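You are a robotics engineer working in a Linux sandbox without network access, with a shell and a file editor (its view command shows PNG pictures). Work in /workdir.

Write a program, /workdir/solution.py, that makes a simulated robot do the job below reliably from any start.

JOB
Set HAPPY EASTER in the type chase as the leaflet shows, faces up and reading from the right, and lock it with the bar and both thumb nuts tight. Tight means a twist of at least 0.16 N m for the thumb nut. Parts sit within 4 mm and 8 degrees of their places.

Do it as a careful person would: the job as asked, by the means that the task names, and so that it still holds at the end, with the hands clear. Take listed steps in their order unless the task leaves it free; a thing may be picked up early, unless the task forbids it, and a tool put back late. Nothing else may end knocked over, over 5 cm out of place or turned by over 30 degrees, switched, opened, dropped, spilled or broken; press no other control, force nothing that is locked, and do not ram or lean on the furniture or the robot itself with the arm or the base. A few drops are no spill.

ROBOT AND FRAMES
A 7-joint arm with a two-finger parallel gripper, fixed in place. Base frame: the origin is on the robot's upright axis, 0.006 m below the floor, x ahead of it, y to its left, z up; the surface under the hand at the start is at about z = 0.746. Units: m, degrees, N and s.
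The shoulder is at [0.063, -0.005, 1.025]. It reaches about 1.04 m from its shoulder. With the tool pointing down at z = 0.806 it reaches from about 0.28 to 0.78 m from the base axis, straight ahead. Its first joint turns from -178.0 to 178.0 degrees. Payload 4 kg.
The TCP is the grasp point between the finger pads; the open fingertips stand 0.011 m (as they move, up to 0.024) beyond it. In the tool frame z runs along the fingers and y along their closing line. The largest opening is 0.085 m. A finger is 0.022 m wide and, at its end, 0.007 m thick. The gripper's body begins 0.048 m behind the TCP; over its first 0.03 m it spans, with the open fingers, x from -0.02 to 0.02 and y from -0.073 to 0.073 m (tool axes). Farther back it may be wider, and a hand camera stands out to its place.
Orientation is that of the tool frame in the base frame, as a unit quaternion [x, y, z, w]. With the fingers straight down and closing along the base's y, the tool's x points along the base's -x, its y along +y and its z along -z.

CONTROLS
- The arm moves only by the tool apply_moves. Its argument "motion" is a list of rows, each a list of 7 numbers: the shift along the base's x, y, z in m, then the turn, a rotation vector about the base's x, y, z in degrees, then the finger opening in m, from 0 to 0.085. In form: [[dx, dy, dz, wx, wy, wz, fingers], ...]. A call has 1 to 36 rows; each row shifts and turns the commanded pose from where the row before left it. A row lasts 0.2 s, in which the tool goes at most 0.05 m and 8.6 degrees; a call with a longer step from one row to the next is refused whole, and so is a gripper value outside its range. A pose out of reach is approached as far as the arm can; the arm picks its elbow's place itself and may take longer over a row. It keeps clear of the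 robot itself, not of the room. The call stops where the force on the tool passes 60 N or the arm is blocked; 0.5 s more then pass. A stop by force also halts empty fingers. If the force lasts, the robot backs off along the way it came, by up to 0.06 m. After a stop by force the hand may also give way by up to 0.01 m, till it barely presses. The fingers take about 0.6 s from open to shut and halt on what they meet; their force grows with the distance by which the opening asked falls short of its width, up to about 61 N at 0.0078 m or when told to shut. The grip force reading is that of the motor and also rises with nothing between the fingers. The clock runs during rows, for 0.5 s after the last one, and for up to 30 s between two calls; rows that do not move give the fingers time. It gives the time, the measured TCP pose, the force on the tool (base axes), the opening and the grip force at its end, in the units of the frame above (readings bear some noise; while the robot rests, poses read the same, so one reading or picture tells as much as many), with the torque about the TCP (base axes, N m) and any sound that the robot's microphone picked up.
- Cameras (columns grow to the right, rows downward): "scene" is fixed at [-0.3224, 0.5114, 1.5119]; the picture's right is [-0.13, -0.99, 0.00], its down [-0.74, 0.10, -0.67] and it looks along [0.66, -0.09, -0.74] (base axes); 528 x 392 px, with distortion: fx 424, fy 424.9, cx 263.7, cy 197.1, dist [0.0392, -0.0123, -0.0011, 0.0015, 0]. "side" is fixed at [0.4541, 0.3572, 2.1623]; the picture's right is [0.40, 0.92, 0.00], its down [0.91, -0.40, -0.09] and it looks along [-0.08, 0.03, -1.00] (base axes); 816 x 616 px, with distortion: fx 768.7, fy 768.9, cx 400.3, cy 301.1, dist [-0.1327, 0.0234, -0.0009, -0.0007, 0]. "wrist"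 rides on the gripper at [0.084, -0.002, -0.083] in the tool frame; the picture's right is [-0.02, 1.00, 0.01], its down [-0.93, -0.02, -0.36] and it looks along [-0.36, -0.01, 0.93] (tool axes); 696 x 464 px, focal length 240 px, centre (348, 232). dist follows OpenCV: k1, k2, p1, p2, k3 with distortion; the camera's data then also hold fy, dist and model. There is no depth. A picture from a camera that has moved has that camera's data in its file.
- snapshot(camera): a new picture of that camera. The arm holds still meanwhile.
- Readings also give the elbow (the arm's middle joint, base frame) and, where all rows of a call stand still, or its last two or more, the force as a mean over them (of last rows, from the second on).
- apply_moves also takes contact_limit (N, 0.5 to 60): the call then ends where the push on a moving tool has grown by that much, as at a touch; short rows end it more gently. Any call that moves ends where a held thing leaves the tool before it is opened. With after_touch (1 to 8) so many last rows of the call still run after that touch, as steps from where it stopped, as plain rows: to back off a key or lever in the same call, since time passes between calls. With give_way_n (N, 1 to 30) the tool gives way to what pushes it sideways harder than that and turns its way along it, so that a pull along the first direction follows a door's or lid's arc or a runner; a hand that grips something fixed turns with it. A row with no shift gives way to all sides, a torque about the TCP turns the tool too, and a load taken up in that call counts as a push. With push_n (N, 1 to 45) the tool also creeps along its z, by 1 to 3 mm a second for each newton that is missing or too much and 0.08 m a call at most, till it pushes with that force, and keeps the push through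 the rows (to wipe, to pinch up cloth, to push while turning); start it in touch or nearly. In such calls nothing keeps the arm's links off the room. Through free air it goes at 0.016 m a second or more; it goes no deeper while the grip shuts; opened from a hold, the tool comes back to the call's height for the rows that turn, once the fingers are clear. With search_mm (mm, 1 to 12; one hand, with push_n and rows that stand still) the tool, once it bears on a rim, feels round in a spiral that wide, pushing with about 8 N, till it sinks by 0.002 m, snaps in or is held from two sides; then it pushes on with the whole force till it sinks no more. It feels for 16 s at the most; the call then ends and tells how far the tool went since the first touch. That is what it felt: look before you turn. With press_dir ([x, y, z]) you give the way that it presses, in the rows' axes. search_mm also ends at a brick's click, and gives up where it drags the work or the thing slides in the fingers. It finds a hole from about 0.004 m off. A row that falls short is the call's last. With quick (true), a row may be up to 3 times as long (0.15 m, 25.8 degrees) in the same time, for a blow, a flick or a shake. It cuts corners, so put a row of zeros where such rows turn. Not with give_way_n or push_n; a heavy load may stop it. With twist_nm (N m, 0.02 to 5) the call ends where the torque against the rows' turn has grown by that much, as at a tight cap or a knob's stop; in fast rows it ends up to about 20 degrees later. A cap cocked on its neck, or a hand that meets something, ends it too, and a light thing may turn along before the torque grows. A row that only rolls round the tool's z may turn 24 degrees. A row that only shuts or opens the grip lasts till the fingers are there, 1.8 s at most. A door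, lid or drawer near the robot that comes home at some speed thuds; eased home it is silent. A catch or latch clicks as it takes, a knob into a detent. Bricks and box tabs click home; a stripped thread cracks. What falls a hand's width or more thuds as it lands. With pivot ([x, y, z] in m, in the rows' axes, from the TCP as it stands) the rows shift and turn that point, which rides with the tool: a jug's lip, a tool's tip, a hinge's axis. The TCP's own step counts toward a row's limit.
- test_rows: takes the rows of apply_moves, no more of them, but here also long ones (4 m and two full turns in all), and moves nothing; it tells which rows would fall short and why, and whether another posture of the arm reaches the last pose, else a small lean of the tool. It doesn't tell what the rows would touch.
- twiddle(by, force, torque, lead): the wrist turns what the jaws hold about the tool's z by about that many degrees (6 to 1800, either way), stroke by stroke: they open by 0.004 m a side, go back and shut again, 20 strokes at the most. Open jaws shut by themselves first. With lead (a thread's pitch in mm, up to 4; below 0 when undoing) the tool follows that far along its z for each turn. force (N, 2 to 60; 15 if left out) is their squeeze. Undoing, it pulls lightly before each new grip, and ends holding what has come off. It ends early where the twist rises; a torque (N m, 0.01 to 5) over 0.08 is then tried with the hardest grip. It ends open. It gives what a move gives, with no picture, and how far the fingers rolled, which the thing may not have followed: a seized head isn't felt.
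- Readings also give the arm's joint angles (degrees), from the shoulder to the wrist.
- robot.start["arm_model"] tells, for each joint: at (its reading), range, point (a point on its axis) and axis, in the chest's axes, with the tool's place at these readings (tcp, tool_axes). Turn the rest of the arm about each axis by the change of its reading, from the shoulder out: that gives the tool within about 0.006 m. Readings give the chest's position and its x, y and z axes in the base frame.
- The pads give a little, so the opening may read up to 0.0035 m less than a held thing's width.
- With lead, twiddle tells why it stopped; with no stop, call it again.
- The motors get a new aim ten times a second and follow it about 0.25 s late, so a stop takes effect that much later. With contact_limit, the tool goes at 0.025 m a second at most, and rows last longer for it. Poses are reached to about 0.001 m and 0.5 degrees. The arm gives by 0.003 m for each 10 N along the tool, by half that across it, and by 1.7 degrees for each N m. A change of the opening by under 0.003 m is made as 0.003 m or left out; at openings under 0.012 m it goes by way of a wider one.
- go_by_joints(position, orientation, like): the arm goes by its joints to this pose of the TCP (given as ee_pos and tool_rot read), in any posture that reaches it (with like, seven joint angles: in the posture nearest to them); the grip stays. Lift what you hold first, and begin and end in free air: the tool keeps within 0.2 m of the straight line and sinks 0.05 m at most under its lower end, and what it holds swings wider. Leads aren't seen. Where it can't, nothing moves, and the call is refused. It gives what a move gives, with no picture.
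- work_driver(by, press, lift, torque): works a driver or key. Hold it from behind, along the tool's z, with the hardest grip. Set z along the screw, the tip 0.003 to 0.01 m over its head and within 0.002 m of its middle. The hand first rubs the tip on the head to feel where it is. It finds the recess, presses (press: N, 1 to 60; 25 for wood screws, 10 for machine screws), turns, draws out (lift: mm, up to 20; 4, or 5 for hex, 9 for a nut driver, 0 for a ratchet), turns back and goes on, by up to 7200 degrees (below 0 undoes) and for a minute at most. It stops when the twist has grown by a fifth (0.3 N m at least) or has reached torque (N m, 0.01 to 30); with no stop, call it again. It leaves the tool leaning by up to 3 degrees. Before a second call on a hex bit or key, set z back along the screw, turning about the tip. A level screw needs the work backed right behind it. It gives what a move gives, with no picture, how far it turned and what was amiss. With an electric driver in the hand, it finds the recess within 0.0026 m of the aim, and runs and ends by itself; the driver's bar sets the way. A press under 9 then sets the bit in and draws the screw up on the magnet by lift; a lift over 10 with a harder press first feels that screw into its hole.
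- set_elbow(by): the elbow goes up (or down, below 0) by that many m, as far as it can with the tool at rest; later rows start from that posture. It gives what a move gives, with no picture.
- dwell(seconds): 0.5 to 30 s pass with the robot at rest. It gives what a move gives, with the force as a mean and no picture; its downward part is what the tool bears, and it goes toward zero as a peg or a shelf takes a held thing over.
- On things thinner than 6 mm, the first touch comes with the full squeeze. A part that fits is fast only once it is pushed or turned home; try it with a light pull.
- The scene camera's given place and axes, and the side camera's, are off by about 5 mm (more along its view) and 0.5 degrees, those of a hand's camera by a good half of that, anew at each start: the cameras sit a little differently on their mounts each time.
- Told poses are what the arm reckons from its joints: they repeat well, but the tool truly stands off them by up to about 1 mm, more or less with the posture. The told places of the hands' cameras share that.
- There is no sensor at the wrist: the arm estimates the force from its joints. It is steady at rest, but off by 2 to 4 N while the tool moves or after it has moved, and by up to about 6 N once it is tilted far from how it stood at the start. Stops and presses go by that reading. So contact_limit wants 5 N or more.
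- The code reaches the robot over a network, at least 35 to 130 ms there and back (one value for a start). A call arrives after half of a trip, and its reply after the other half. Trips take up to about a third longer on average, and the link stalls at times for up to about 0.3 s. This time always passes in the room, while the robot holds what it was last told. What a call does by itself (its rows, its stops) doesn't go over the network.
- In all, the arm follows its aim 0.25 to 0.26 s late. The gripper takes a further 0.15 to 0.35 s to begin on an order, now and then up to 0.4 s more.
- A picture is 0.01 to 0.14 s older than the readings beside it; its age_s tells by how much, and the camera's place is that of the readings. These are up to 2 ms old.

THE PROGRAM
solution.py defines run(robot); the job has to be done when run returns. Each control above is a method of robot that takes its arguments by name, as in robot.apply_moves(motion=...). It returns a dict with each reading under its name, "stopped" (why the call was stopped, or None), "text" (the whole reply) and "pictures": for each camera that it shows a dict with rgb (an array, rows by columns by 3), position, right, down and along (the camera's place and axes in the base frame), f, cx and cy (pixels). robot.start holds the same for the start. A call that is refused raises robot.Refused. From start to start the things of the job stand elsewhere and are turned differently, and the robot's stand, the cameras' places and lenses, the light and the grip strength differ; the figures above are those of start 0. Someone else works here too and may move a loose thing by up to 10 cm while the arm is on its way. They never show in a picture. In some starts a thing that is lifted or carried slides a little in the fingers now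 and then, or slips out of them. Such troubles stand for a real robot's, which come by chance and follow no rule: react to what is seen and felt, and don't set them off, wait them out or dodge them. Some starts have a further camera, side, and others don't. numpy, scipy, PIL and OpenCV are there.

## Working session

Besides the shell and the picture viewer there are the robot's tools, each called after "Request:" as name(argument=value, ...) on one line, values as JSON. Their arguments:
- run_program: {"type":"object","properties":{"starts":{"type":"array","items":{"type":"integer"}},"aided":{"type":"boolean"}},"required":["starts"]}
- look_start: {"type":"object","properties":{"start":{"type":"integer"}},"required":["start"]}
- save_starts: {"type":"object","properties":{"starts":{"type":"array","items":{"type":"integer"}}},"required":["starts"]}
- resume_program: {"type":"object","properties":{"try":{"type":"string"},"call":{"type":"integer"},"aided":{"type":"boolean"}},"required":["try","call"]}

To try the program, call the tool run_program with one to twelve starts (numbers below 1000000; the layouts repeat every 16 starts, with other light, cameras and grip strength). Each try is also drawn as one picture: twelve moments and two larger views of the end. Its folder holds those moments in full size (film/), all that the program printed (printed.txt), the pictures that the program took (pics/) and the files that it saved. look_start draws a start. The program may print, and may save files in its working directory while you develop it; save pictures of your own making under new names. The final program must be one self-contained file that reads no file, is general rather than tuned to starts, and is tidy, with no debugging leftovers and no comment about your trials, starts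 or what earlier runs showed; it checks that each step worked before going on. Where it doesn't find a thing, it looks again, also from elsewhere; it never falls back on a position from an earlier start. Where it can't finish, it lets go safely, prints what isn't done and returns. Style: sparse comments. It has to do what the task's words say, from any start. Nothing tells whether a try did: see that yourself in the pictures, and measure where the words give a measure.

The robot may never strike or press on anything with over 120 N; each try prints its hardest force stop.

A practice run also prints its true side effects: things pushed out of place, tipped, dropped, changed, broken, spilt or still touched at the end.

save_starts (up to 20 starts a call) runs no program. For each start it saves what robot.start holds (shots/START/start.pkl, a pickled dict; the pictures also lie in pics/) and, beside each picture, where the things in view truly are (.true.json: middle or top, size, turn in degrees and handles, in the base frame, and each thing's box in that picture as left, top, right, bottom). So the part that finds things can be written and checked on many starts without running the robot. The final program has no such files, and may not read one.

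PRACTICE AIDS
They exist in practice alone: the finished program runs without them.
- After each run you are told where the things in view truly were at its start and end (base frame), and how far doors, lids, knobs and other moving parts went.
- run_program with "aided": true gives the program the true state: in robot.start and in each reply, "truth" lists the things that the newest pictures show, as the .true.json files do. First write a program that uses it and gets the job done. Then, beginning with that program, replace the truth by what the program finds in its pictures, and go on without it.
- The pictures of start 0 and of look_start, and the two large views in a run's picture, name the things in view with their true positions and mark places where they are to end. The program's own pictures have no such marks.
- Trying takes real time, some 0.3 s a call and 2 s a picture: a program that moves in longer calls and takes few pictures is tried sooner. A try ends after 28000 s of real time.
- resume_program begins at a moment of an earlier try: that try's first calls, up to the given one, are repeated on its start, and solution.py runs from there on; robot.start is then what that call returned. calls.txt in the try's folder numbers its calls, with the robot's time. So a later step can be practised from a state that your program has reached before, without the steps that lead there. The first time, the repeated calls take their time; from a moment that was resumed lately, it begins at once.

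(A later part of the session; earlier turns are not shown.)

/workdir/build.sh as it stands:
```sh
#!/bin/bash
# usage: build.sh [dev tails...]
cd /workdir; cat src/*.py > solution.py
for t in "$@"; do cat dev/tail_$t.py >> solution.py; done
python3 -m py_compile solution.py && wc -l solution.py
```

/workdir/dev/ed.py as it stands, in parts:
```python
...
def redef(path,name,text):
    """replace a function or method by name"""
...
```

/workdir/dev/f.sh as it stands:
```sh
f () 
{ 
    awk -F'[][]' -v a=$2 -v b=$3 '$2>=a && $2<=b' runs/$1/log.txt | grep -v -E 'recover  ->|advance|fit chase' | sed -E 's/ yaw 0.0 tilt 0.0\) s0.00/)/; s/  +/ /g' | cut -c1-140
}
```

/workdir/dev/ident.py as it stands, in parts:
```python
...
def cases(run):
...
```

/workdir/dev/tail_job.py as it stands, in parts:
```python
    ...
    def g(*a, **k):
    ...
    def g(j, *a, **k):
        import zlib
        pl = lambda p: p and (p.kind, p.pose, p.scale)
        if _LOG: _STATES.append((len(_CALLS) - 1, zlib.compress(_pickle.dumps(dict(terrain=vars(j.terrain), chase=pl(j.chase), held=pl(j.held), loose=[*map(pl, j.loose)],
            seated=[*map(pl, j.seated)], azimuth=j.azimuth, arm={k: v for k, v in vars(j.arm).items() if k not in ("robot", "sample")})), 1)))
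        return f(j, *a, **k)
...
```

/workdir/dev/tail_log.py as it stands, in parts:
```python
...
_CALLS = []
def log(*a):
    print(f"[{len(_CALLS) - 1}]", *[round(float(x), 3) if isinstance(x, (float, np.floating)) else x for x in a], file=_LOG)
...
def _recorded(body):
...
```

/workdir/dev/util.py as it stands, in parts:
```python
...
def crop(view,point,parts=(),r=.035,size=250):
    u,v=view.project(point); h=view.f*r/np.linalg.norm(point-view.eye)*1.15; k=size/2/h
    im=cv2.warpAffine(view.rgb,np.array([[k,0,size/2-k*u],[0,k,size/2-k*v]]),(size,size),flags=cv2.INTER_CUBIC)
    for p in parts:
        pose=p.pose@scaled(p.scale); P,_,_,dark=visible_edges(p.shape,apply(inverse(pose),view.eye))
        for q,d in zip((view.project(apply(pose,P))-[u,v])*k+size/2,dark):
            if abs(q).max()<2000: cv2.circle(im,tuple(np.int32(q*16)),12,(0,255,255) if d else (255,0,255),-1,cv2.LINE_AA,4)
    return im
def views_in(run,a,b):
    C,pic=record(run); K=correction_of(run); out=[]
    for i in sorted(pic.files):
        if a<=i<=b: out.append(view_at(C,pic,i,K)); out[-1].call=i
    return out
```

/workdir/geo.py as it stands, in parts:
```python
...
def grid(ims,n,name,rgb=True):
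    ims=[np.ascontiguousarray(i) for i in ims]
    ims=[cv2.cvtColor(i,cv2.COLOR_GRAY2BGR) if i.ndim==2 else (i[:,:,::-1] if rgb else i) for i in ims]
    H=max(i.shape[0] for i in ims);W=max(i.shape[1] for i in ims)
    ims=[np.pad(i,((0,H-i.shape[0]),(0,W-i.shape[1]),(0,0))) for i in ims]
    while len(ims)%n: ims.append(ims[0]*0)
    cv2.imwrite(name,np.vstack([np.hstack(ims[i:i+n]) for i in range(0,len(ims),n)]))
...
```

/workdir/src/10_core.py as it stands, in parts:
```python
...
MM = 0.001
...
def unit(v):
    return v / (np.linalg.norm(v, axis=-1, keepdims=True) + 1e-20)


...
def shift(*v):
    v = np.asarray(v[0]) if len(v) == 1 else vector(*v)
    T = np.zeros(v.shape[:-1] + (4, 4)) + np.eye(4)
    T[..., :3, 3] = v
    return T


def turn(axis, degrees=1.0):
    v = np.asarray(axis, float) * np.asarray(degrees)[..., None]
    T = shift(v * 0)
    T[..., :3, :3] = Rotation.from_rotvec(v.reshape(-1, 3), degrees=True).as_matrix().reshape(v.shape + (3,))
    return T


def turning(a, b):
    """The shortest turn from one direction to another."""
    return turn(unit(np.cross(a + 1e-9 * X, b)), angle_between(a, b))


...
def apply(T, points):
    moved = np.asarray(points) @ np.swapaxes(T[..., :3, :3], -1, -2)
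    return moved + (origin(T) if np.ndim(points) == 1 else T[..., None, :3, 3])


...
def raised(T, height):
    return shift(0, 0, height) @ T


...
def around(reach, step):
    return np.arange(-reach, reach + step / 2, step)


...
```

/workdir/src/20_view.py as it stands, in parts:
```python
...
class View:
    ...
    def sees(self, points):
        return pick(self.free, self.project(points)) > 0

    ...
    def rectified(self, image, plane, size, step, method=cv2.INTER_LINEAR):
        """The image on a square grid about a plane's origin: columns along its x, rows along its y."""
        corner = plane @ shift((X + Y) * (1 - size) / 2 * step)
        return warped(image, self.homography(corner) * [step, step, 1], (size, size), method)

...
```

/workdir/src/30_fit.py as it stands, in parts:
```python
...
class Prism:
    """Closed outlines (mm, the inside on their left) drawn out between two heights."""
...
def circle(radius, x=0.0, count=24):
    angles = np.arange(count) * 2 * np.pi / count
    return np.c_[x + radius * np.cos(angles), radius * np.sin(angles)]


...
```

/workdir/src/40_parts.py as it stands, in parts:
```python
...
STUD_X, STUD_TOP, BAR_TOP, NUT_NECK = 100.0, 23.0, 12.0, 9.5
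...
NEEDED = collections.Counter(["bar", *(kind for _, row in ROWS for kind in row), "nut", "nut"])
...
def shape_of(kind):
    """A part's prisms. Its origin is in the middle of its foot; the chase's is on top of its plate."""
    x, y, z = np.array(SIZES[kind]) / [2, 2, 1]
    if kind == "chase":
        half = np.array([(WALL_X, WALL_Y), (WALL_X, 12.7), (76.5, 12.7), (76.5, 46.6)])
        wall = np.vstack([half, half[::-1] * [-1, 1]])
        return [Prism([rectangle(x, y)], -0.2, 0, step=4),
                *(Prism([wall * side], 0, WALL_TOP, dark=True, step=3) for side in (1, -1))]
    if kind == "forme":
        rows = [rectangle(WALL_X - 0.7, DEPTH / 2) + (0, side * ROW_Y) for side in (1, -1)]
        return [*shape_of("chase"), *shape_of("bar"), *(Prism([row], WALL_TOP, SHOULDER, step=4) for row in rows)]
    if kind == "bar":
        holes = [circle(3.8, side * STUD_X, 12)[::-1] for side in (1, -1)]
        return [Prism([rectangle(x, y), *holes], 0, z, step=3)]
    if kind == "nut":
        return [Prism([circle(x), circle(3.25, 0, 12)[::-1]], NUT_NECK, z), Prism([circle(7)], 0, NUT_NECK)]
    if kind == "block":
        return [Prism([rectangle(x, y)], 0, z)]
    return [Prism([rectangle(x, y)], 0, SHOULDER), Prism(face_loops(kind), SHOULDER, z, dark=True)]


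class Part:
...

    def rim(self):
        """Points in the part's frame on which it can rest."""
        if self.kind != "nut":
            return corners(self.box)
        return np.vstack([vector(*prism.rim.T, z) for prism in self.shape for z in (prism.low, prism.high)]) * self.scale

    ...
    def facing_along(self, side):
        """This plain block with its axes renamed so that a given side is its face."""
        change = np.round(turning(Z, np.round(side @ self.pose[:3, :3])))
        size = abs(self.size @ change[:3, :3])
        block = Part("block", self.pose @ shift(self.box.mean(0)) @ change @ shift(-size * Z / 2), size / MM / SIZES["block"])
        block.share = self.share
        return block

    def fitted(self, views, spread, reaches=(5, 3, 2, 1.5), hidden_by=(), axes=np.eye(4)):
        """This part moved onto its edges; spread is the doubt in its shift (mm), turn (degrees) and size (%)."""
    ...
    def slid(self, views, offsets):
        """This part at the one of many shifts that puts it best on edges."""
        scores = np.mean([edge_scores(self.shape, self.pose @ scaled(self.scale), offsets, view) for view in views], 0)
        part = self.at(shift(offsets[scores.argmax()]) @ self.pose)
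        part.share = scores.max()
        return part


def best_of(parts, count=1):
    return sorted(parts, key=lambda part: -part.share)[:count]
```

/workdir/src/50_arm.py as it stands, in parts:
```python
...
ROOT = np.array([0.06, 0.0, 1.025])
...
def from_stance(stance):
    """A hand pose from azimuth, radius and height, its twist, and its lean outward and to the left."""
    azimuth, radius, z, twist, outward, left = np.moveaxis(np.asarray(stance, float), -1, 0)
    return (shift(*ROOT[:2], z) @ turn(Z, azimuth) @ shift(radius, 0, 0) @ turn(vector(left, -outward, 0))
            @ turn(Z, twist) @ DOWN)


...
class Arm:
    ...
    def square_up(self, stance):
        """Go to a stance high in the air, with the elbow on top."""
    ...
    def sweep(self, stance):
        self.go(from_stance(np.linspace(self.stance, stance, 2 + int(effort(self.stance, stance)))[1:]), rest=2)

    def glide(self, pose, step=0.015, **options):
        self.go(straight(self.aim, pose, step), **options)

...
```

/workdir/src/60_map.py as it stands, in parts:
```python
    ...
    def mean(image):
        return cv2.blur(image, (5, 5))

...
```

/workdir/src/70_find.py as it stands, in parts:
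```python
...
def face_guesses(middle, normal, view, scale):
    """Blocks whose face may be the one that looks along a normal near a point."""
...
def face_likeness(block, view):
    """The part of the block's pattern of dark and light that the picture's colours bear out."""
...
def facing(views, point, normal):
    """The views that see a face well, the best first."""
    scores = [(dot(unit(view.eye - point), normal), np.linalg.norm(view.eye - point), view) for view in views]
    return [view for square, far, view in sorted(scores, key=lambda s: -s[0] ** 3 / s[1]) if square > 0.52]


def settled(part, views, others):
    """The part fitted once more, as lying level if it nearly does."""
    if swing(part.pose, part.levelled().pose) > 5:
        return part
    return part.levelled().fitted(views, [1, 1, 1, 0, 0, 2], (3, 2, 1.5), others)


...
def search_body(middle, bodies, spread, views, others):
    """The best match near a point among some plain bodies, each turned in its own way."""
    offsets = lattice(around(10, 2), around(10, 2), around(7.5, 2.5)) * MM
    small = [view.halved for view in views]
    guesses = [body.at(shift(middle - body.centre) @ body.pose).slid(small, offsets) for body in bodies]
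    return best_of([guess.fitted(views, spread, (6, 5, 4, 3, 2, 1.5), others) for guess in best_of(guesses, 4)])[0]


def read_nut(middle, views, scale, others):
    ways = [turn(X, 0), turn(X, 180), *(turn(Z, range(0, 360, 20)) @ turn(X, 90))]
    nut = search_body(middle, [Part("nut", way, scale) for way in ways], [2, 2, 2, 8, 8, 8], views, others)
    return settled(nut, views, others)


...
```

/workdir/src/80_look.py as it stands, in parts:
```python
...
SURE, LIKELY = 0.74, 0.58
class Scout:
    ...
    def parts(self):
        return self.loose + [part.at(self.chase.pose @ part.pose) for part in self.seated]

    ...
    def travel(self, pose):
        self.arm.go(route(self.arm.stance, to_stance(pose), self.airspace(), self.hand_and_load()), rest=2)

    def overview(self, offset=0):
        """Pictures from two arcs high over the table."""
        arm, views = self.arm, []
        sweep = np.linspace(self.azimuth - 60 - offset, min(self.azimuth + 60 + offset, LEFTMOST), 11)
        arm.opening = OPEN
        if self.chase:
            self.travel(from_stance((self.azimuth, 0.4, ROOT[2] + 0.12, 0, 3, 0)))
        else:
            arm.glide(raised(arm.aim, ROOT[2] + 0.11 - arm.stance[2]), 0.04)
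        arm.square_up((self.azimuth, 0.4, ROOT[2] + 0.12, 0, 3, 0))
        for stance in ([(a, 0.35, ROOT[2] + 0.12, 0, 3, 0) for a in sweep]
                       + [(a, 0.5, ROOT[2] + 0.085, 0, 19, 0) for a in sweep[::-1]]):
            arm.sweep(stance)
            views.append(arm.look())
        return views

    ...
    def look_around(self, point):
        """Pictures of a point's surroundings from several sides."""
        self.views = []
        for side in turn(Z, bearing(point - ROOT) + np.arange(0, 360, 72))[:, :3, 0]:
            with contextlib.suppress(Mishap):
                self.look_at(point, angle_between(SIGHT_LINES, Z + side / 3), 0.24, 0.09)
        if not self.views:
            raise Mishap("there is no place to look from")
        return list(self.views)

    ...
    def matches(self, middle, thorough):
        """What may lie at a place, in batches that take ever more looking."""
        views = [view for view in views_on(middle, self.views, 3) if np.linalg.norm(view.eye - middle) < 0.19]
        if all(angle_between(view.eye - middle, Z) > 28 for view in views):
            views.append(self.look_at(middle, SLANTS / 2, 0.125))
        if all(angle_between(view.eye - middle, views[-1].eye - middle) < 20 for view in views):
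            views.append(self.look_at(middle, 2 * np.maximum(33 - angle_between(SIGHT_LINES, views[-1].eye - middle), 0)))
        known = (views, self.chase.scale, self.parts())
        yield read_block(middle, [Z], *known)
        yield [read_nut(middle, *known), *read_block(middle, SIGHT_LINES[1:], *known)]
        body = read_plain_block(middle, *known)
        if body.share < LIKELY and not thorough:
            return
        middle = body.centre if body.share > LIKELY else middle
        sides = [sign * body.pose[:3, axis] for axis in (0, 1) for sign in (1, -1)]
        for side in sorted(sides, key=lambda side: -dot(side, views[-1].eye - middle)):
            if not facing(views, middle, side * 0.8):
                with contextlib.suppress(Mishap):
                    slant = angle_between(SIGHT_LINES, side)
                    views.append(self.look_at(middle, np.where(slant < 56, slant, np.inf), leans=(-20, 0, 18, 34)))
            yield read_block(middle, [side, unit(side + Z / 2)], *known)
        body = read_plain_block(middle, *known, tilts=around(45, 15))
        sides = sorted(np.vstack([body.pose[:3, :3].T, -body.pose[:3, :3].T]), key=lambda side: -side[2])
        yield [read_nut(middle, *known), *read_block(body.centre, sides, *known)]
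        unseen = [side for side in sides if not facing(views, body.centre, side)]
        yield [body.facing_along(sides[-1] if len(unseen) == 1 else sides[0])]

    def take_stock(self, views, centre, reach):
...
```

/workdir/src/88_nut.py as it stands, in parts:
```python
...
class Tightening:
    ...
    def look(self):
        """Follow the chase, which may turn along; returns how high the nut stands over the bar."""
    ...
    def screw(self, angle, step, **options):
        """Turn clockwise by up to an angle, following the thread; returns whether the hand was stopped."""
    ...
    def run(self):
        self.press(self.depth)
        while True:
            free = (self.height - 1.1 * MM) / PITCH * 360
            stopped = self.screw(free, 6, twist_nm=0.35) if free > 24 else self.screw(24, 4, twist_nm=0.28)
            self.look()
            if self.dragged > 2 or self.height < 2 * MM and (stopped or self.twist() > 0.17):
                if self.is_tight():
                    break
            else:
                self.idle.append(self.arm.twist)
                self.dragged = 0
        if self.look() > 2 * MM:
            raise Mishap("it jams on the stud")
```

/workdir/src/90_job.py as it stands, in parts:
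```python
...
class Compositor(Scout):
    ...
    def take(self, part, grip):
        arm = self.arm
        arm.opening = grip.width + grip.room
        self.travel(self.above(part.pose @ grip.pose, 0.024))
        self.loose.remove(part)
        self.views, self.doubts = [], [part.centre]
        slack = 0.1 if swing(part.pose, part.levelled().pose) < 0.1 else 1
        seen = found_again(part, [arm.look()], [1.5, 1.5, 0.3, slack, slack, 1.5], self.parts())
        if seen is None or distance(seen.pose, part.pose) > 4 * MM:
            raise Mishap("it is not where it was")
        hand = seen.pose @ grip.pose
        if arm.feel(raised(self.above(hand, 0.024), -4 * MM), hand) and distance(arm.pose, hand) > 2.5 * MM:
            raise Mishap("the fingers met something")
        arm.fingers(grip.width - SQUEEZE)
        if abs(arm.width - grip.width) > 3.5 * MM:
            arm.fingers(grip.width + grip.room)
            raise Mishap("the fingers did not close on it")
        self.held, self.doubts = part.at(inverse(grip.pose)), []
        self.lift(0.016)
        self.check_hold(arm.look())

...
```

```bash
cd /workdir && python3 -m dev.ident 020_start121 79 385 451 559 668 020_start120 107
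```

```text
79 was block(695.4 218.3 740.4 yaw 108.5 tilt 0.0) s0.86  now ('block', array([695.4, 218.3, 740.4]), 0, 0.86, array([1.189, 1.048, 0.921])) table 739.7
385 was block(414.6 522.2 759.3 yaw -89.9 tilt 180.0) s0.90  now ('block', array([414.6, 522.2, 759.3]), 180, 0.9, array([1.038, 1.189, 0.928])) table 739.7
451 was block(414.5 522.3 759.2 yaw -90.1 tilt 180.0) s0.79  now ('block', array([414.5, 522.3, 759.2]), 180, 0.79, array([1.052, 1.184, 0.917])) table 739.7
559 was block(327.5 248.2 764.6 yaw -50.2 tilt 180.0) s0.69  now ('block', array([327.5, 248.3, 764.6]), 180, 0.69, array([1.006, 0.942, 1.172])) table 739.7
668 was T(337.3 256.3 752.3 yaw 129.8 tilt 90.0) s0.79  now ('T', array([337.3, 256.3, 752.3]), 90, 0.79, np.float64(1.0)) table 739.7
107 was block(582.8 357.2 765.5 yaw -87.5 tilt 180.0) s0.84  now ('block', array([582.8, 357.2, 765.5]), 180, 0.84, array([1.189, 1.036, 0.871])) table 747.7
```

View /workdir/v/a.jpg

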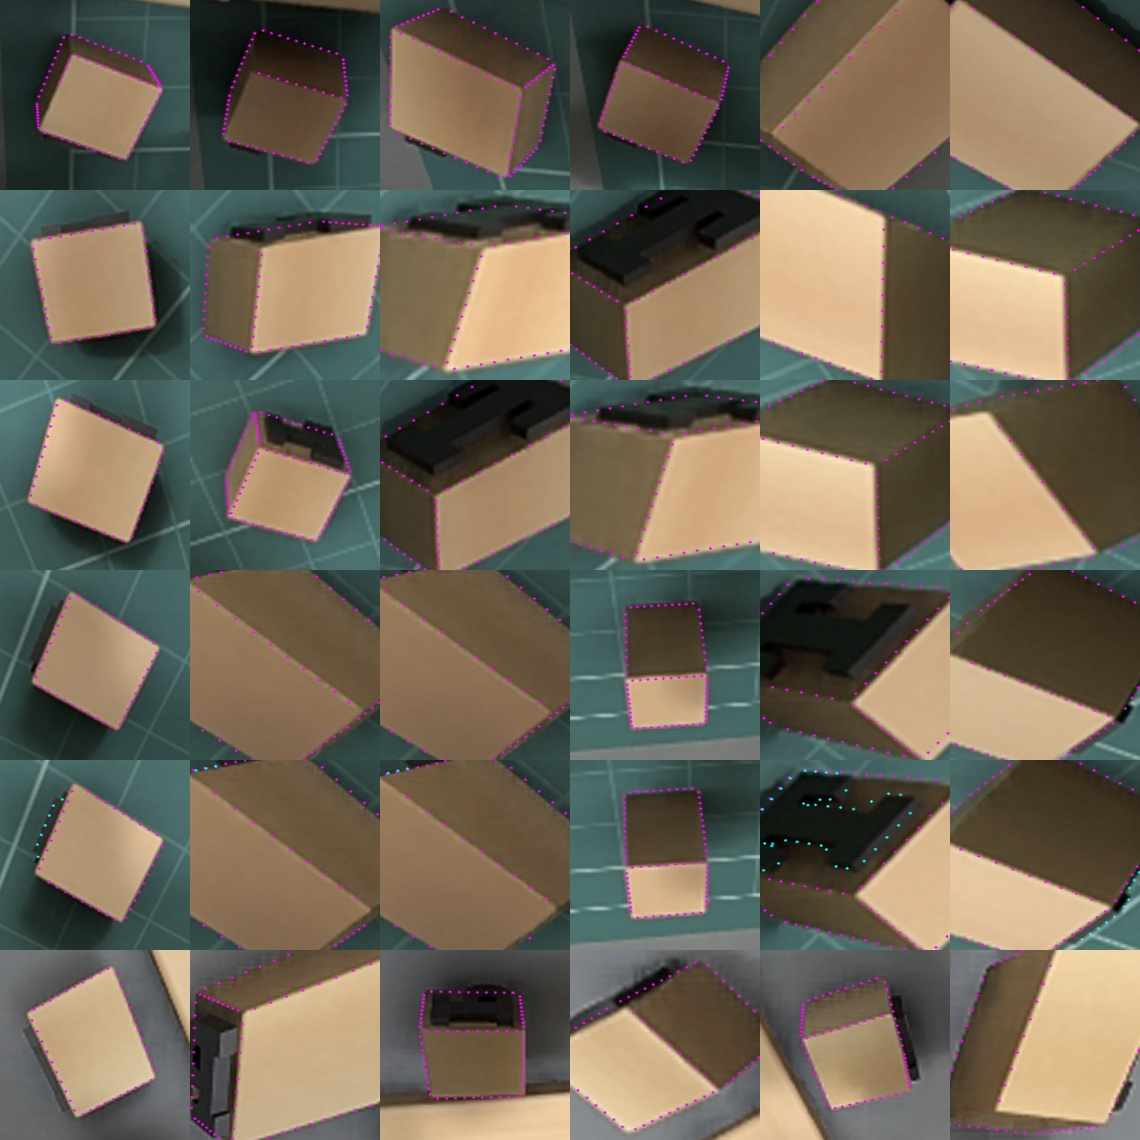

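```bash
cd /workdir && python3 - <<'EOF'
import sys; sys.path.insert(0,'/workdir')
from dev.ed import *
redef('70','read_block','''
def judged(guess, lean, views, others):
    """A block fitted from a guess, and rated by its edges and its face; spare ones may be of another size."""
    spread = [2, 2, 2, lean, lean, 6, 5 * (guess.kind not in NEEDED)]
    block = settled(guess.fitted(views, spread, (5, 4, 3, 2, 1.5), others), views, others)
    likeness = [face_likeness(block, view) for view in facing(views, block.centre, block.pose[:3, 2])[:2]]
    block.share = (block.share + 2 * np.mean(likeness or [0])) / 3
    return block


def read_block(middle, normals, views, scale, others):
    """Matches for a block near a point, with its face along one of some normals."""
    guesses = [guess for normal in normals for view in facing(views, middle, normal)[:1]
               for guess in face_guesses(middle, normal, view, scale)]
    for guess, view in sorted(guesses, key=lambda g: -g[0].share)[:6 + len(normals) // 3]:
        sight = unit(apply(guess.pose, guess.size * Z) - view.eye)
        yield judged(guess.slid(views, np.outer(around(14, 1) * MM, sight)), 4 if len(normals) == 1 else 12, views, others)


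def inked_side(body, views):
    """The side of a plain block that does not look like wood, if one is in sight."""
    seen = []
    for side, half in zip(body.sides(), np.tile(body.size / 2, 2)):
        for view in facing(views, body.centre, 1.5 * side)[:1]:
            patch = view.rectified(view.rgb, shift(body.centre + side * half) @ turning(Z, side), 12, 0.8 * MM)
            seen.append((np.percentile(np.log(patch + 8.0) @ [1.25, 0, -1], 30), side))
    seen.sort(key=lambda entry: entry[0])
    print([round(float(s[0]),2) for s in seen])
    return seen[0][1] if len(seen) > 1 and seen[0][0] < seen[1][0] - 0.25 else None
''')
sub('40','''    def rim(self):''','''    def sides(self):
        return np.vstack([self.pose[:3, :3].T, -self.pose[:3, :3].T])

    def rim(self):''')
sub('80','''        sides = [sign * body.pose[:3, axis] for axis in (0, 1) for sign in (1, -1)]
        for side in sorted(sides, key''','''        for side in sorted(body.sides()[[0, 1, 3, 4]], key''',
'''        sides = sorted(np.vstack([body.pose[:3, :3].T, -body.pose[:3, :3].T]), key=lambda side: -side[2])
''','''        sides, face = sorted(body.sides(), key=lambda side: -side[2]), inked_side(body, views)
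''','''        unseen = [side for side in sides if not facing(views, body.centre, side)]
        yield [body.facing_along(sides[-1] if len(unseen) == 1 else sides[0])]
''','''        if face is None:
            unseen = [side for side in sides if not facing(views, body.centre, side)]
            yield [body.facing_along(sides[-1] if len(unseen) == 1 else sides[0])]
        elif body.share > LIKELY:
            body = body.facing_along(face)
            yield [judged(Part(kind, body.pose @ way, self.chase.scale), 2, views, self.parts())
                   for kind in FACES for way in turn(Z, range(0, 360, 90))]
            yield [body]
''')
sub('90','abs(arm.width - grip.width) > 3.5 * MM','abs(arm.width - grip.width) > 4.5 * MM')
sub('88','if free > 24 else self.screw(24, 4, twist_nm=0.28)','if free > 24 else self.screw(12, 4, twist_nm=0.28)')
EOF
time python3 -m dev.ident 020_start121 79 345 385 451 559 020_start120 107 019_start96 87
```

```text
[1.51, 1.6, 1.6, 1.73]
79 was block(695.4 218.3 740.4 yaw 108.5 tilt 0.0) s0.86  now ('block', array([695.4, 218.3, 740.4]), 0, 0.86, array([1.189, 1.048, 0.921])) table 739.7
[1.53, 1.59, 1.62, 1.72]
345 was block(694.9 218.2 740.5 yaw 108.2 tilt 0.0) s0.87  now ('block', array([694.9, 218.2, 740.5]), 0, 0.87, array([1.188, 1.036, 0.912])) table 739.7
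[0.83, 1.51, 1.6, 1.63, 1.74]
385 was block(414.6 522.2 759.3 yaw -89.9 tilt 180.0) s0.90  now ('T', array([414.6, 511.6, 749.6]), 90, 0.81, np.float64(1.0)) table 739.7
[0.82, 1.51, 1.6, 1.61, 1.76]
451 was block(414.5 522.3 759.2 yaw -90.1 tilt 180.0) s0.79  now ('T', array([414.6, 511.6, 749.5]), 90, 0.78, np.float64(1.0)) table 739.7
[0.81, 1.57, 1.59, 1.67, 1.69]
559 was block(327.5 248.2 764.6 yaw -50.2 tilt 180.0) s0.69  now ('T', array([336. , 255.5, 752.4]), 90, 0.78, np.float64(1.0)) table 739.7
[0.93, 1.56, 1.63, 1.65, 1.69]
107 was block(582.8 357.2 765.5 yaw -87.5 tilt 180.0) s0.84  now ('P', array([572.8, 356.9, 756.9]), 90, 0.75, np.float64(1.0)) table 747.7
[1.73, 1.77, 1.88, 2.1]
87 was block(694.6 346.4 747.1 yaw 22.5 tilt 0.0) s0.68  now ('block', array([694.6, 346.4, 747.1]), 0, 0.68, array([1.05 , 0.994, 1.179])) table 746.3
real	2m5.823s
user	2m5.251s
sys	0m0.117s
```

```bash
cd /workdir && python3 - <<'EOF'
import sys; sys.path.insert(0,'/workdir')
from dev.ed import *
sub('70','''    print([round(float(s[0]),2) for s in seen])
''','','seen[1][0] - 0.25','seen[1][0] - 0.3')
EOF
. dev/f.sh; f 020_start119 334 360 | grep -v fit; f 020_start120 493 580 | grep -v -E 'fit|look_at'; python3 -m dev.ident 020_start120 505 $(grep -E 'identify.*nut' runs/020_start120/log.txt | sed -E 's/^\[([0-9]+)\].*/\1/' | awk '$1>480' | head -4)
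```

```text
[334] in_place daisy(54.7 23.6 0.0) -> True 
[334] in_place H(37.6 23.6 0.0) -> True 
[334] in_place A(18.2 23.6 0.0) -> True 
[334] in_place P(-0.1 23.6 0.0) -> True 
[334] in_place P(-17.4 23.6 0.0) -> True 
[334] in_place Y(-35.4 23.6 0.0) -> True 
[334] in_place daisy(-52.2 23.6 0.0) -> True 
[334] in_place E(54.0 -23.6 0.0) -> True 
[334] in_place A(36.2 -23.6 0.0) -> True 
[334] in_place S(18.6 -23.6 0.0) -> True 
[334] in_place T(1.5 -23.6 0.0) -> True 
[334] in_place E(-15.6 -23.6 0.0) -> True 
[334] in_place R(-33.1 -23.6 0.0) -> True 
[334] in_place egg(-51.1 -23.6 0.0) -> True 
[334] install nut(95.8 0.0 11.5) t=567
[334] take nut(579.4 -242.0 737.8 yaw -121.0 tilt 0.0) s0.86 grip(c1 w22 r14 lean0) t=567
[336] !! take nut(579.4 -242.0 737.8 yaw -121.0 tilt 0.0) s0.86 grip(c1 w22 r14 lean0) it is not where it was
[346] search [ 579 -242 744] 0.22 t=583
[350] identify [ 514 -188 744] True -> nut(515.3 -185.5 737.5 yaw -0.9 tilt 0.0) s0.95 
[350] take_stock [ 579 -242 744] 0.22 -> None ({}, ['N', 'B'])
[350] take nut(515.3 -185.5 737.5 yaw -150.9 tilt 0.0) s0.95 grip(c1 w22 r14 lean0) t=589
[356] held nut s0.93 [ 0.7 -0.1 0.1 -0. 0.9 0. ] w22.0
[356] put_in nut(95.8 0.0 11.5) t=599
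[358] held nut s0.91 [-0. -0.1 -0. -0. 0.2 0. ] w22.0
[359] apply_moves ['contact_limit'] row 8: touch [1.7, -0.5, 1.1] 
[359] lower [ 4 547 780 155 1 0] 0.006898 -> None [ 0.29 -0.22 3.72]
[493] search [ 534 -188 763] 0.22 t=870
[505] identify [ 648 -272 763] True -> None 
[513] identify [ 548 -188 763] True -> nut(538.0 -187.2 765.8 yaw 102.0 tilt 80.6) s0.59 
[513] take_stock [ 534 -188 763] 0.22 -> None ({}, ['N', 'B'])
[513] take nut(367.0 -181.7 775.7 yaw -2.5 tilt 180.0) s0.73 grip(c-6 w22 r14 lean172) t=922
[519] held nut s0.67 [-1.1 0. -0.2 0. -0.4 -0. ] w20.7
[519] set_down [-12 413 775 -84 0 -1] t=947
[521] held nut s0.72 [-0.5 -0. -0.1 -0. -1. 0. ] w20.7
[536] identify [464 -82 760] True -> nut(464.1 -83.5 768.1 yaw -1.2 tilt 180.0) s0.68 
[536] take nut(538.0 -187.2 765.8 yaw 102.0 tilt 80.6) s0.59 grip(c4 w22 r14 lean53) t=981
[542] held nut s0.97 [ 1.1 -0. -1.7 0. -7.6 -0. ] w20.7
[542] !! take nut(538.0 -187.2 765.8 yaw 102.0 tilt 80.6) s0.59 grip(c4 w22 r14 lean53) it slid in the fingers
[543] held nut s0.97 [ 0.1 -0. -0. 0. 0.3 -0. ] w20.7
[543] set_down [ -3 415 777 -47 -24 26] t=1006
[545] held nut s1.00 [-0.5 0.1 -0.1 0. 0. -0. ] w20.7
[552] identify [468 -13 761] True -> nut(465.5 -10.8 749.3 yaw -0.3 tilt 0.0) s0.94 
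[552] take nut(464.1 -83.5 768.1 yaw -1.2 tilt 180.0) s0.68 grip(c6 w22 r14 lean165) t=1026
[558] held nut s0.80 [ 0. -0.1 -0.1 0. -1.2 -0. ] w20.7
[558] set_down [-16 474 775 122 -30 47] t=1039
[560] held nut s0.79 [-0.2 0.1 -0.1 0. -0.5 -0. ] w20.7
[567] identify [ 512 -118 761] True -> nut(515.9 -130.7 759.1 yaw -161.8 tilt 90.0) s0.87 
[567] take nut(515.9 -130.7 759.1 yaw -161.8 tilt 90.0) s0.87 grip(c-17 w22 r14 lean75) t=1057
[573] held nut s0.93 [ 0. 0. -0.2 0. -1.2 0. ] w20.7
[573] set_down [-15 393 774 145 -47 31] t=1070
[575] held nut s0.93 [ 0.2 -0.2 0. -0. -0. -0.1] w20.7
505 was None  now None table 747.7
513 was nut(538.0 -187.2 765.8 yaw 102.0 tilt 80.6) s0.59  now None table 747.7
536 was nut(464.1 -83.5 768.1 yaw -1.2 tilt 180.0) s0.68  now ('nut', array([463.9, -83.3, 767.8]), 180, 0.63, np.float64(1.0)) table 747.7
552 was nut(465.5 -10.8 749.3 yaw -0.3 tilt 0.0) s0.94  now ('nut', array([465.5, -10.8, 749.3]), 0, 0.94, np.float64(1.0)) table 747.7
567 was nut(515.9 -130.7 759.1 yaw -161.8 tilt 90.0) s0.87  now ('nut', array([ 515.9, -130.8,  759. ]), 90, 0.65, np.float64(1.0)) table 747.7
```

View /workdir/v/a.jpg

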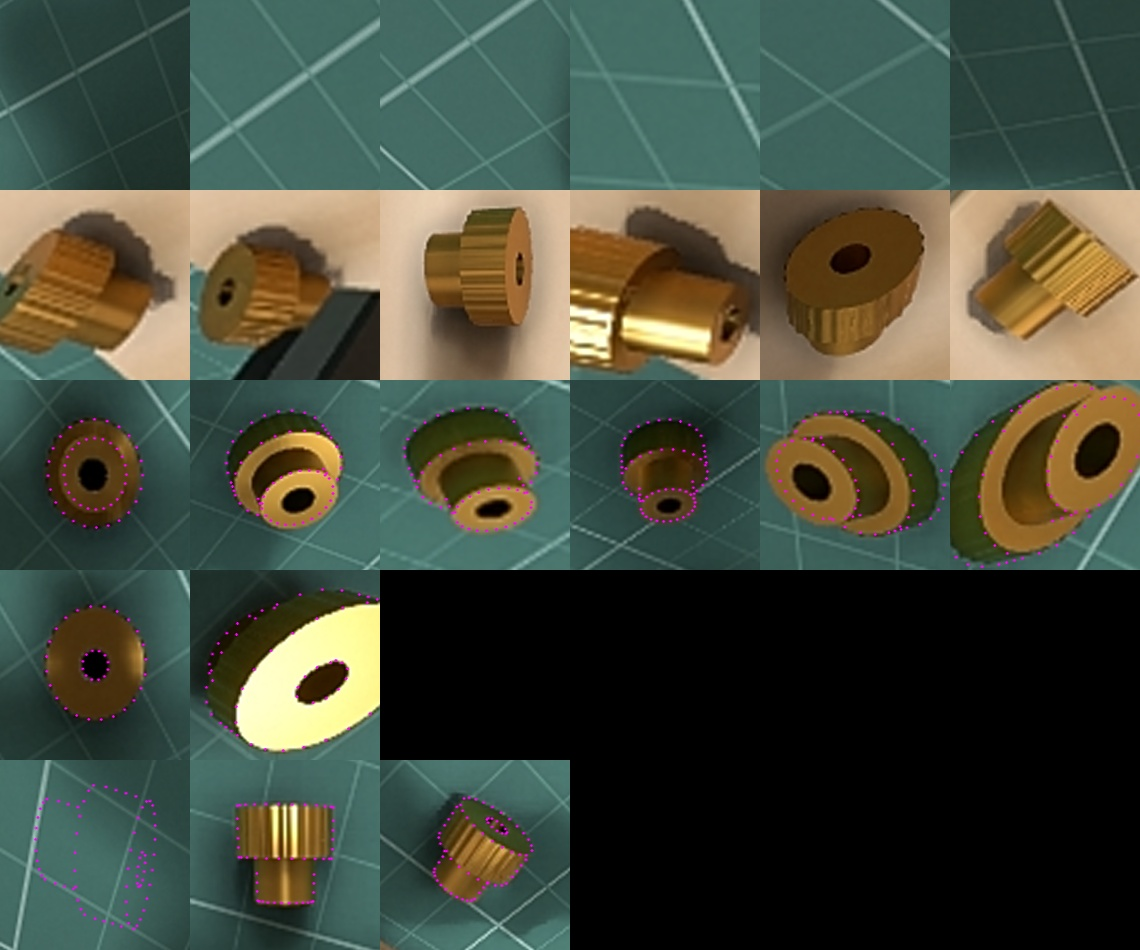

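```bash
cd /workdir && python3 - <<'EOF'
import sys; sys.path.insert(0,'/workdir')
from dev.ed import *
sub('40','''        return [Prism([circle(x), circle(3.25, 0, 12)[::-1]], NUT_NECK, z), Prism([circle(7)], 0, NUT_NECK)]''','''        bore = circle(3.25, 0, 12)[::-1]
        return [Prism([circle(x), bore], NUT_NECK, z), Prism([circle(7), bore], 0, NUT_NECK)]''')
EOF
cat > /tmp/t.py <<'EOF'
import sys; sys.path.insert(0,'/workdir')
from dev.ident import *
run='020_start120'
cs,table,sc=cases(run)
for c in (513,536,552,567):
    prev,mid,th,was=cs[c]
    V=[v for v in views_in(run,prev-(16 if c==513 else -3),c) if v.sees(mid)]
    for v in V*(c==513):
        n=read_nut(mid,[v],sc,[]); print(v.call,np.round(n.centre/MM,1),np.round(n.pose[:3,2],2),round(n.share,2))
    n=read_nut(mid,V[-4:],sc,[]); print('all',c,np.round(n.centre/MM,1),np.round(n.pose[:3,2],2),round(n.share,2))
    if c==513: grid([crop(v,n.centre,[n],.025,190) for v in V[-6:]],6,'v/a.jpg')
EOF
python3 /tmp/t.py
```

```text
489 [ 547.8 -182.8  765.8] [ 0.01 -1.    0.  ] 0.54
491 [ 552.4 -184.8  754.9] [-0.31  0.95  0.  ] 0.81
493 [ 549.6 -185.7  768. ] [-0.07 -0.99  0.11] 0.68
495 [ 552.7 -185.   768.3] [ 0.36 -0.93 -0.  ] 0.58
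497 [ 546.7 -183.4  764.3] [0.83 0.55 0.09] 0.62
499 [ 550.5 -182.5  767.7] [ 0.36 -0.93 -0.  ] 0.54
507 [ 545.5 -186.5  754.5] [0.98 0.19 0.  ] 0.52
509 [ 546.4 -189.6  763. ] [0.99 0.16 0.  ] 0.46
511 [ 552.8 -184.7  767.5] [-0.36  0.93  0.13] 0.49
513 [ 544.2 -181.7  768.1] [0.99 0.13 0.  ] 0.49
all 513 [ 550.4 -186.3  762.9] [-0.35  0.94 -0.  ] 0.47
all 536 [464.1 -83.7 758.4] [ 0.  0. -1.] 0.72
all 552 [465.5 -10.8 759.1] [-0.  0.  1.] 0.94
all 567 [ 513.  -121.5  758.8] [-0.31  0.95 -0.  ] 0.89
```

View /workdir/v/a.jpg

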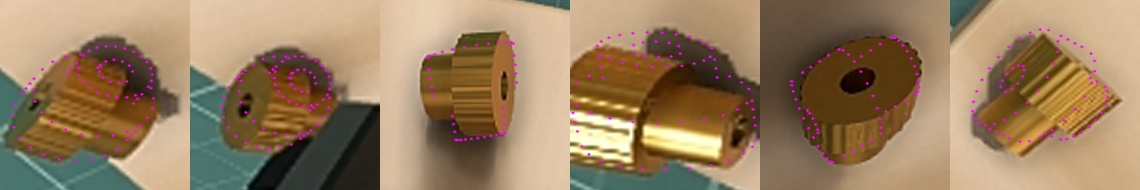

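```bash
cd /workdir && python3 - <<'EOF'
import sys; sys.path.insert(0,'/workdir')
from dev.ed import *
sub('70','''    ways = [turn(X, 0), turn(X, 180), *(turn(Z, range(0, 360, 20)) @ turn(X, 90))]''','''    ways = [turn(X, 0), turn(X, 180), *(turn(Z, yaw) @ turn(X, tilt) for yaw in range(0, 360, 15) for tilt in (66, 90))]''',
'for guess in best_of(guesses, 4)])[0]\n\n\ndef read_nut','for guess in best_of(guesses, 6)])[0]\n\n\ndef read_nut')
EOF
python3 /tmp/t.py | tail -8
```

```text
507 [ 548.  -184.8  764.4] [0.92 0.2  0.34] 0.74
509 [ 546.2 -186.3  767.6] [0.91 0.21 0.34] 0.78
511 [ 547.9 -185.4  766.3] [0.93 0.19 0.32] 0.94
513 [ 549.9 -187.6  760.5] [0.92 0.2  0.35] 0.7
all 513 [ 547.8 -185.   765.8] [0.92 0.17 0.34] 0.64
all 536 [464.1 -83.7 758.4] [ 0.  0. -1.] 0.72
all 552 [465.5 -10.8 759.1] [-0.  0.  1.] 0.94
all 567 [ 512.9 -121.4  759.1] [-0.31  0.95  0.  ] 0.89
```

```bash
cd /workdir && python3 - <<'EOF'
import sys; sys.path.insert(0,'/workdir')
from dev.ed import *
sub('70','(66, 90)','(70, 90)')
sub('80','''        if self.chase:
            self.travel(from_stance((self.azimuth, 0.4, ROOT[2] + 0.12, 0, 3, 0)))
        else:
            arm.glide(raised(arm.aim, ROOT[2] + 0.11 - arm.stance[2]), 0.04)
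        arm.square_up((self.azimuth, 0.4, ROOT[2] + 0.12, 0, 3, 0))
''','''        if self.chase:
            self.travel(from_stance(home))
        else:
            with contextlib.suppress(Mishap):
                arm.glide(raised(arm.aim, home[2] - arm.stance[2]), 0.04)
        arm.square_up(home)
''','''        arm, views = self.arm, []
''','''        arm, views, home = self.arm, [], (self.azimuth, 0.4, ROOT[2] + 0.12, 0, 3, 0)
''','''            arm.sweep(stance)
            views.append(arm.look())
''','''            with contextlib.suppress(Mishap):
                arm.sweep(stance)
                views.append(arm.look())
''')
EOF
cat > dev/tail_exp3.py <<'EOF'

def _body(robot):
    arm = Arm(robot); home = (50, 0.4, ROOT[2] + 0.12, 0, 3, 0)
    with contextlib.suppress(Mishap):
        arm.glide(raised(arm.aim, home[2] - arm.stance[2]), 0.04)
    arm.square_up(home); log(arm.stance)
    for r, z, tw in ((0.35, 1.145, 0), (0.55, 1.02, 0), (0.55, 1.02, 90)):
        for a in (75, 85, 90, 95, 100, 104, 108):
            try: arm.sweep((a, r, z, tw, 0, 0))
            except Mishap as e: log("stop", r, z, tw, a); break
            finally: log(a, np.int32(_CALLS[-1][2]["joint angles"])[:3])
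        arm.sweep((70, r, z, tw, 0, 0))
run = _recorded(_body)
EOF
./build.sh log exp3
```

```text
1890 solution.py
```

Request:
run_program(starts=[112,121])

```text
start 112: the program ran to its end; ended at 47 s after 27 calls; force stops 0; side effects: none; picture: runs/021_start112/film.png
truly, at the start (base frame, m): type chase middle [0.435, 0.503, 0.76], turned -102.0 degrees; daisy ornament block middle [0.255, 0.823, 0.758], turned -58.0 degrees; letter h block middle [0.304, 0.679, 0.766], turned 99.0 degrees; letter a block middle [0.575, 0.123, 0.766], turned 1.0 degrees; letter p block middle [0.522, 0.217, 0.766], turned 17.0 degrees; letter p block middle [0.129, 0.695, 0.766], turned 30.0 degrees; letter y block middle [0.297, 0.563, 0.766], turned -39.0 degrees; daisy ornament block middle [0.652, 0.426, 0.758], turned -43.0 degrees; letter e block middle [0.341, 0.763, 0.758], turned 29.0 degrees; letter a block middle [0.701, 0.347, 0.758], turned -67.0 degrees; letter s block middle [0.022, 0.643, 0.758], turned 115.0 degrees; letter t block middle [0.419, 0.186, 0.758], turned -70.0 degrees; letter e block middle [0.214, 0.589, 0.766], turned 31.0 degrees; letter r block middle [0.456, 0.153, 0.758], turned 32.0 degrees; egg ornament block middle [0.359, 0.72, 0.758], turned 111.0 degrees; lock bar middle [0.605, 0.324, 0.76], turned 128.0 degrees
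truly, at the end (base frame, m): type chase middle [0.435, 0.503, 0.76], turned -102.0 degrees; daisy ornament block middle [0.255, 0.823, 0.758], turned -58.0 degrees; letter h block middle [0.304, 0.679, 0.766], turned 99.0 degrees; letter a block middle [0.575, 0.123, 0.766], turned 1.0 degrees; letter p block middle [0.522, 0.217, 0.766], turned 17.0 degrees; letter p block middle [0.129, 0.695, 0.766], turned 30.0 degrees; letter y block middle [0.297, 0.563, 0.766], turned -39.0 degrees; daisy ornament block middle [0.652, 0.426, 0.758], turned -43.0 degrees; letter e block middle [0.341, 0.763, 0.758], turned 29.0 degrees; letter a block middle [0.701, 0.347, 0.758], turned -67.0 degrees; letter s block middle [0.022, 0.643, 0.758], turned 115.0 degrees; letter t block middle [0.419, 0.186, 0.758], turned -70.0 degrees; letter e block middle [0.214, 0.589, 0.766], turned 31.0 degrees; letter r block middle [0.456, 0.153, 0.758], turned 32.0 degrees; egg ornament block middle [0.359, 0.72, 0.758], turned 111.0 degrees; lock bar middle [0.605, 0.324, 0.76], turned 128.0 degrees

start 121: the program ran to its end; ended at 48 s after 27 calls; force stops 0; side effects: none; picture: runs/021_start121/film.png
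truly, at the start (base frame, m): type chase middle [0.386, 0.384, 0.754], turned 19.0 degrees; daisy ornament block middle [0.313, 0.672, 0.752], turned 67.0 degrees; letter h block middle [0.615, 0.159, 0.76], turned -170.0 degrees; letter a block middle [0.006, 0.559, 0.752], turned -25.0 degrees; letter p block middle [0.665, 0.172, 0.76], turned 116.0 degrees; letter p block middle [0.35, 0.126, 0.752], turned -175.0 degrees; letter y block middle [0.492, 0.181, 0.76], turned 19.0 degrees; daisy ornament block middle [0.262, 0.551, 0.76], turned 61.0 degrees; letter e block middle [0.192, 0.619, 0.76], turned 82.0 degrees; letter a block middle [0.381, 0.197, 0.752], turned 146.0 degrees; letter s block middle [0.265, 0.728, 0.752], turned 87.0 degrees; letter t block middle [0.696, 0.219, 0.75], turned -103.0 degrees; letter e block middle [0.189, 0.739, 0.752], turned 34.0 degrees; letter r block middle [0.147, 0.444, 0.76], turned -135.0 degrees; egg ornament block middle [0.046, 0.524, 0.752], turned 39.0 degrees; lock bar middle [0.52, 0.298, 0.751], turned 39.0 degrees
truly, at the end (base frame, m): type chase middle [0.386, 0.384, 0.754], turned 19.0 degrees; daisy ornament block middle [0.313, 0.672, 0.752], turned 67.0 degrees; letter h block middle [0.615, 0.159, 0.76], turned -170.0 degrees; letter a block middle [0.006, 0.559, 0.752], turned -25.0 degrees; letter p block middle [0.665, 0.172, 0.76], turned 116.0 degrees; letter p block middle [0.35, 0.126, 0.752], turned -175.0 degrees; letter y block middle [0.492, 0.181, 0.76], turned 19.0 degrees; daisy ornament block middle [0.262, 0.551, 0.76], turned 61.0 degrees; letter e block middle [0.192, 0.619, 0.76], turned 82.0 degrees; letter a block middle [0.381, 0.197, 0.752], turned 146.0 degrees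; letter s block middle [0.265, 0.728, 0.752], turned 87.0 degrees; letter t block middle [0.696, 0.219, 0.75], turned -103.0 degrees; letter e block middle [0.189, 0.739, 0.752], turned 34.0 degrees; letter r block middle [0.147, 0.444, 0.76], turned -135.0 degrees; egg ornament block middle [0.046, 0.524, 0.752], turned 39.0 degrees; lock bar middle [0.52, 0.298, 0.751], turned 39.0 degrees
```

```bash
cd /workdir && ./build.sh log job; for d in runs/021*; do echo $d; sed -E 's/^\[[0-9]+\] //; s/  +/ /g' $d/log.txt | cut -c1-90 | tr '\n' '|'; echo; done
```

```text
1961 solution.py
runs/021_start112
 apply_moves [] row 2: the arm was blocked (arm near the robot's body) [0.4, -2.0, -1.3] | go_by_joints [] None [1.5, -0.3, -0.7] |[49.99 0.4 1.14 0.21 3.03 -0.01]|75 [ 65 5 -10]|85 [ 70 5 -16]|90 [ 73 5 -18]|95 [ 58 7 -43]|100 [ 51 10 -59]|104 [ 51 12 -66]|108 [ 51 15 -74]|75 [ 51 43 -53]|85 [ 61 43 -53]|90 [ 66 44 -55]|95 [ 70 44 -55]|100 [ 76 44 -55]|104 [ 79 45 -57]|108 [ 83 45 -57]|75 [ 47 50 -70]|85 [ 57 50 -71]|90 [ 62 50 -72]|95 [ 67 50 -72]|100 [ 72 51 -73]|104 [ 76 50 -72]|108 [ 80 50 -72]|real 20.488 cpu 0.455|
runs/021_start121
 go_by_joints [] None [1.9, -0.5, 0.3] |[49.92 0.4 1.14 0.03 3.13 -0.07]|75 [ 62 5 -13]|85 [ 61 6 -26]|90 [ 60 6 -33]|95 [ 57 8 -43]|100 [ 56 9 -51]|104 [ 54 11 -60]|108 [ 53 14 -70]|75 [ 53 42 -48]|85 [ 62 42 -49]|90 [ 67 43 -51]|95 [ 72 43 -51]|100 [ 77 42 -51]|104 [ 80 43 -53]|108 [ 84 43 -53]|75 [ 48 48 -67]|85 [ 58 48 -68]|90 [ 62 49 -69]|95 [ 67 49 -69]|100 [ 72 49 -68]|104 [ 76 49 -70]|108 [ 80 49 -69]|real 20.617 cpu 0.422|
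```

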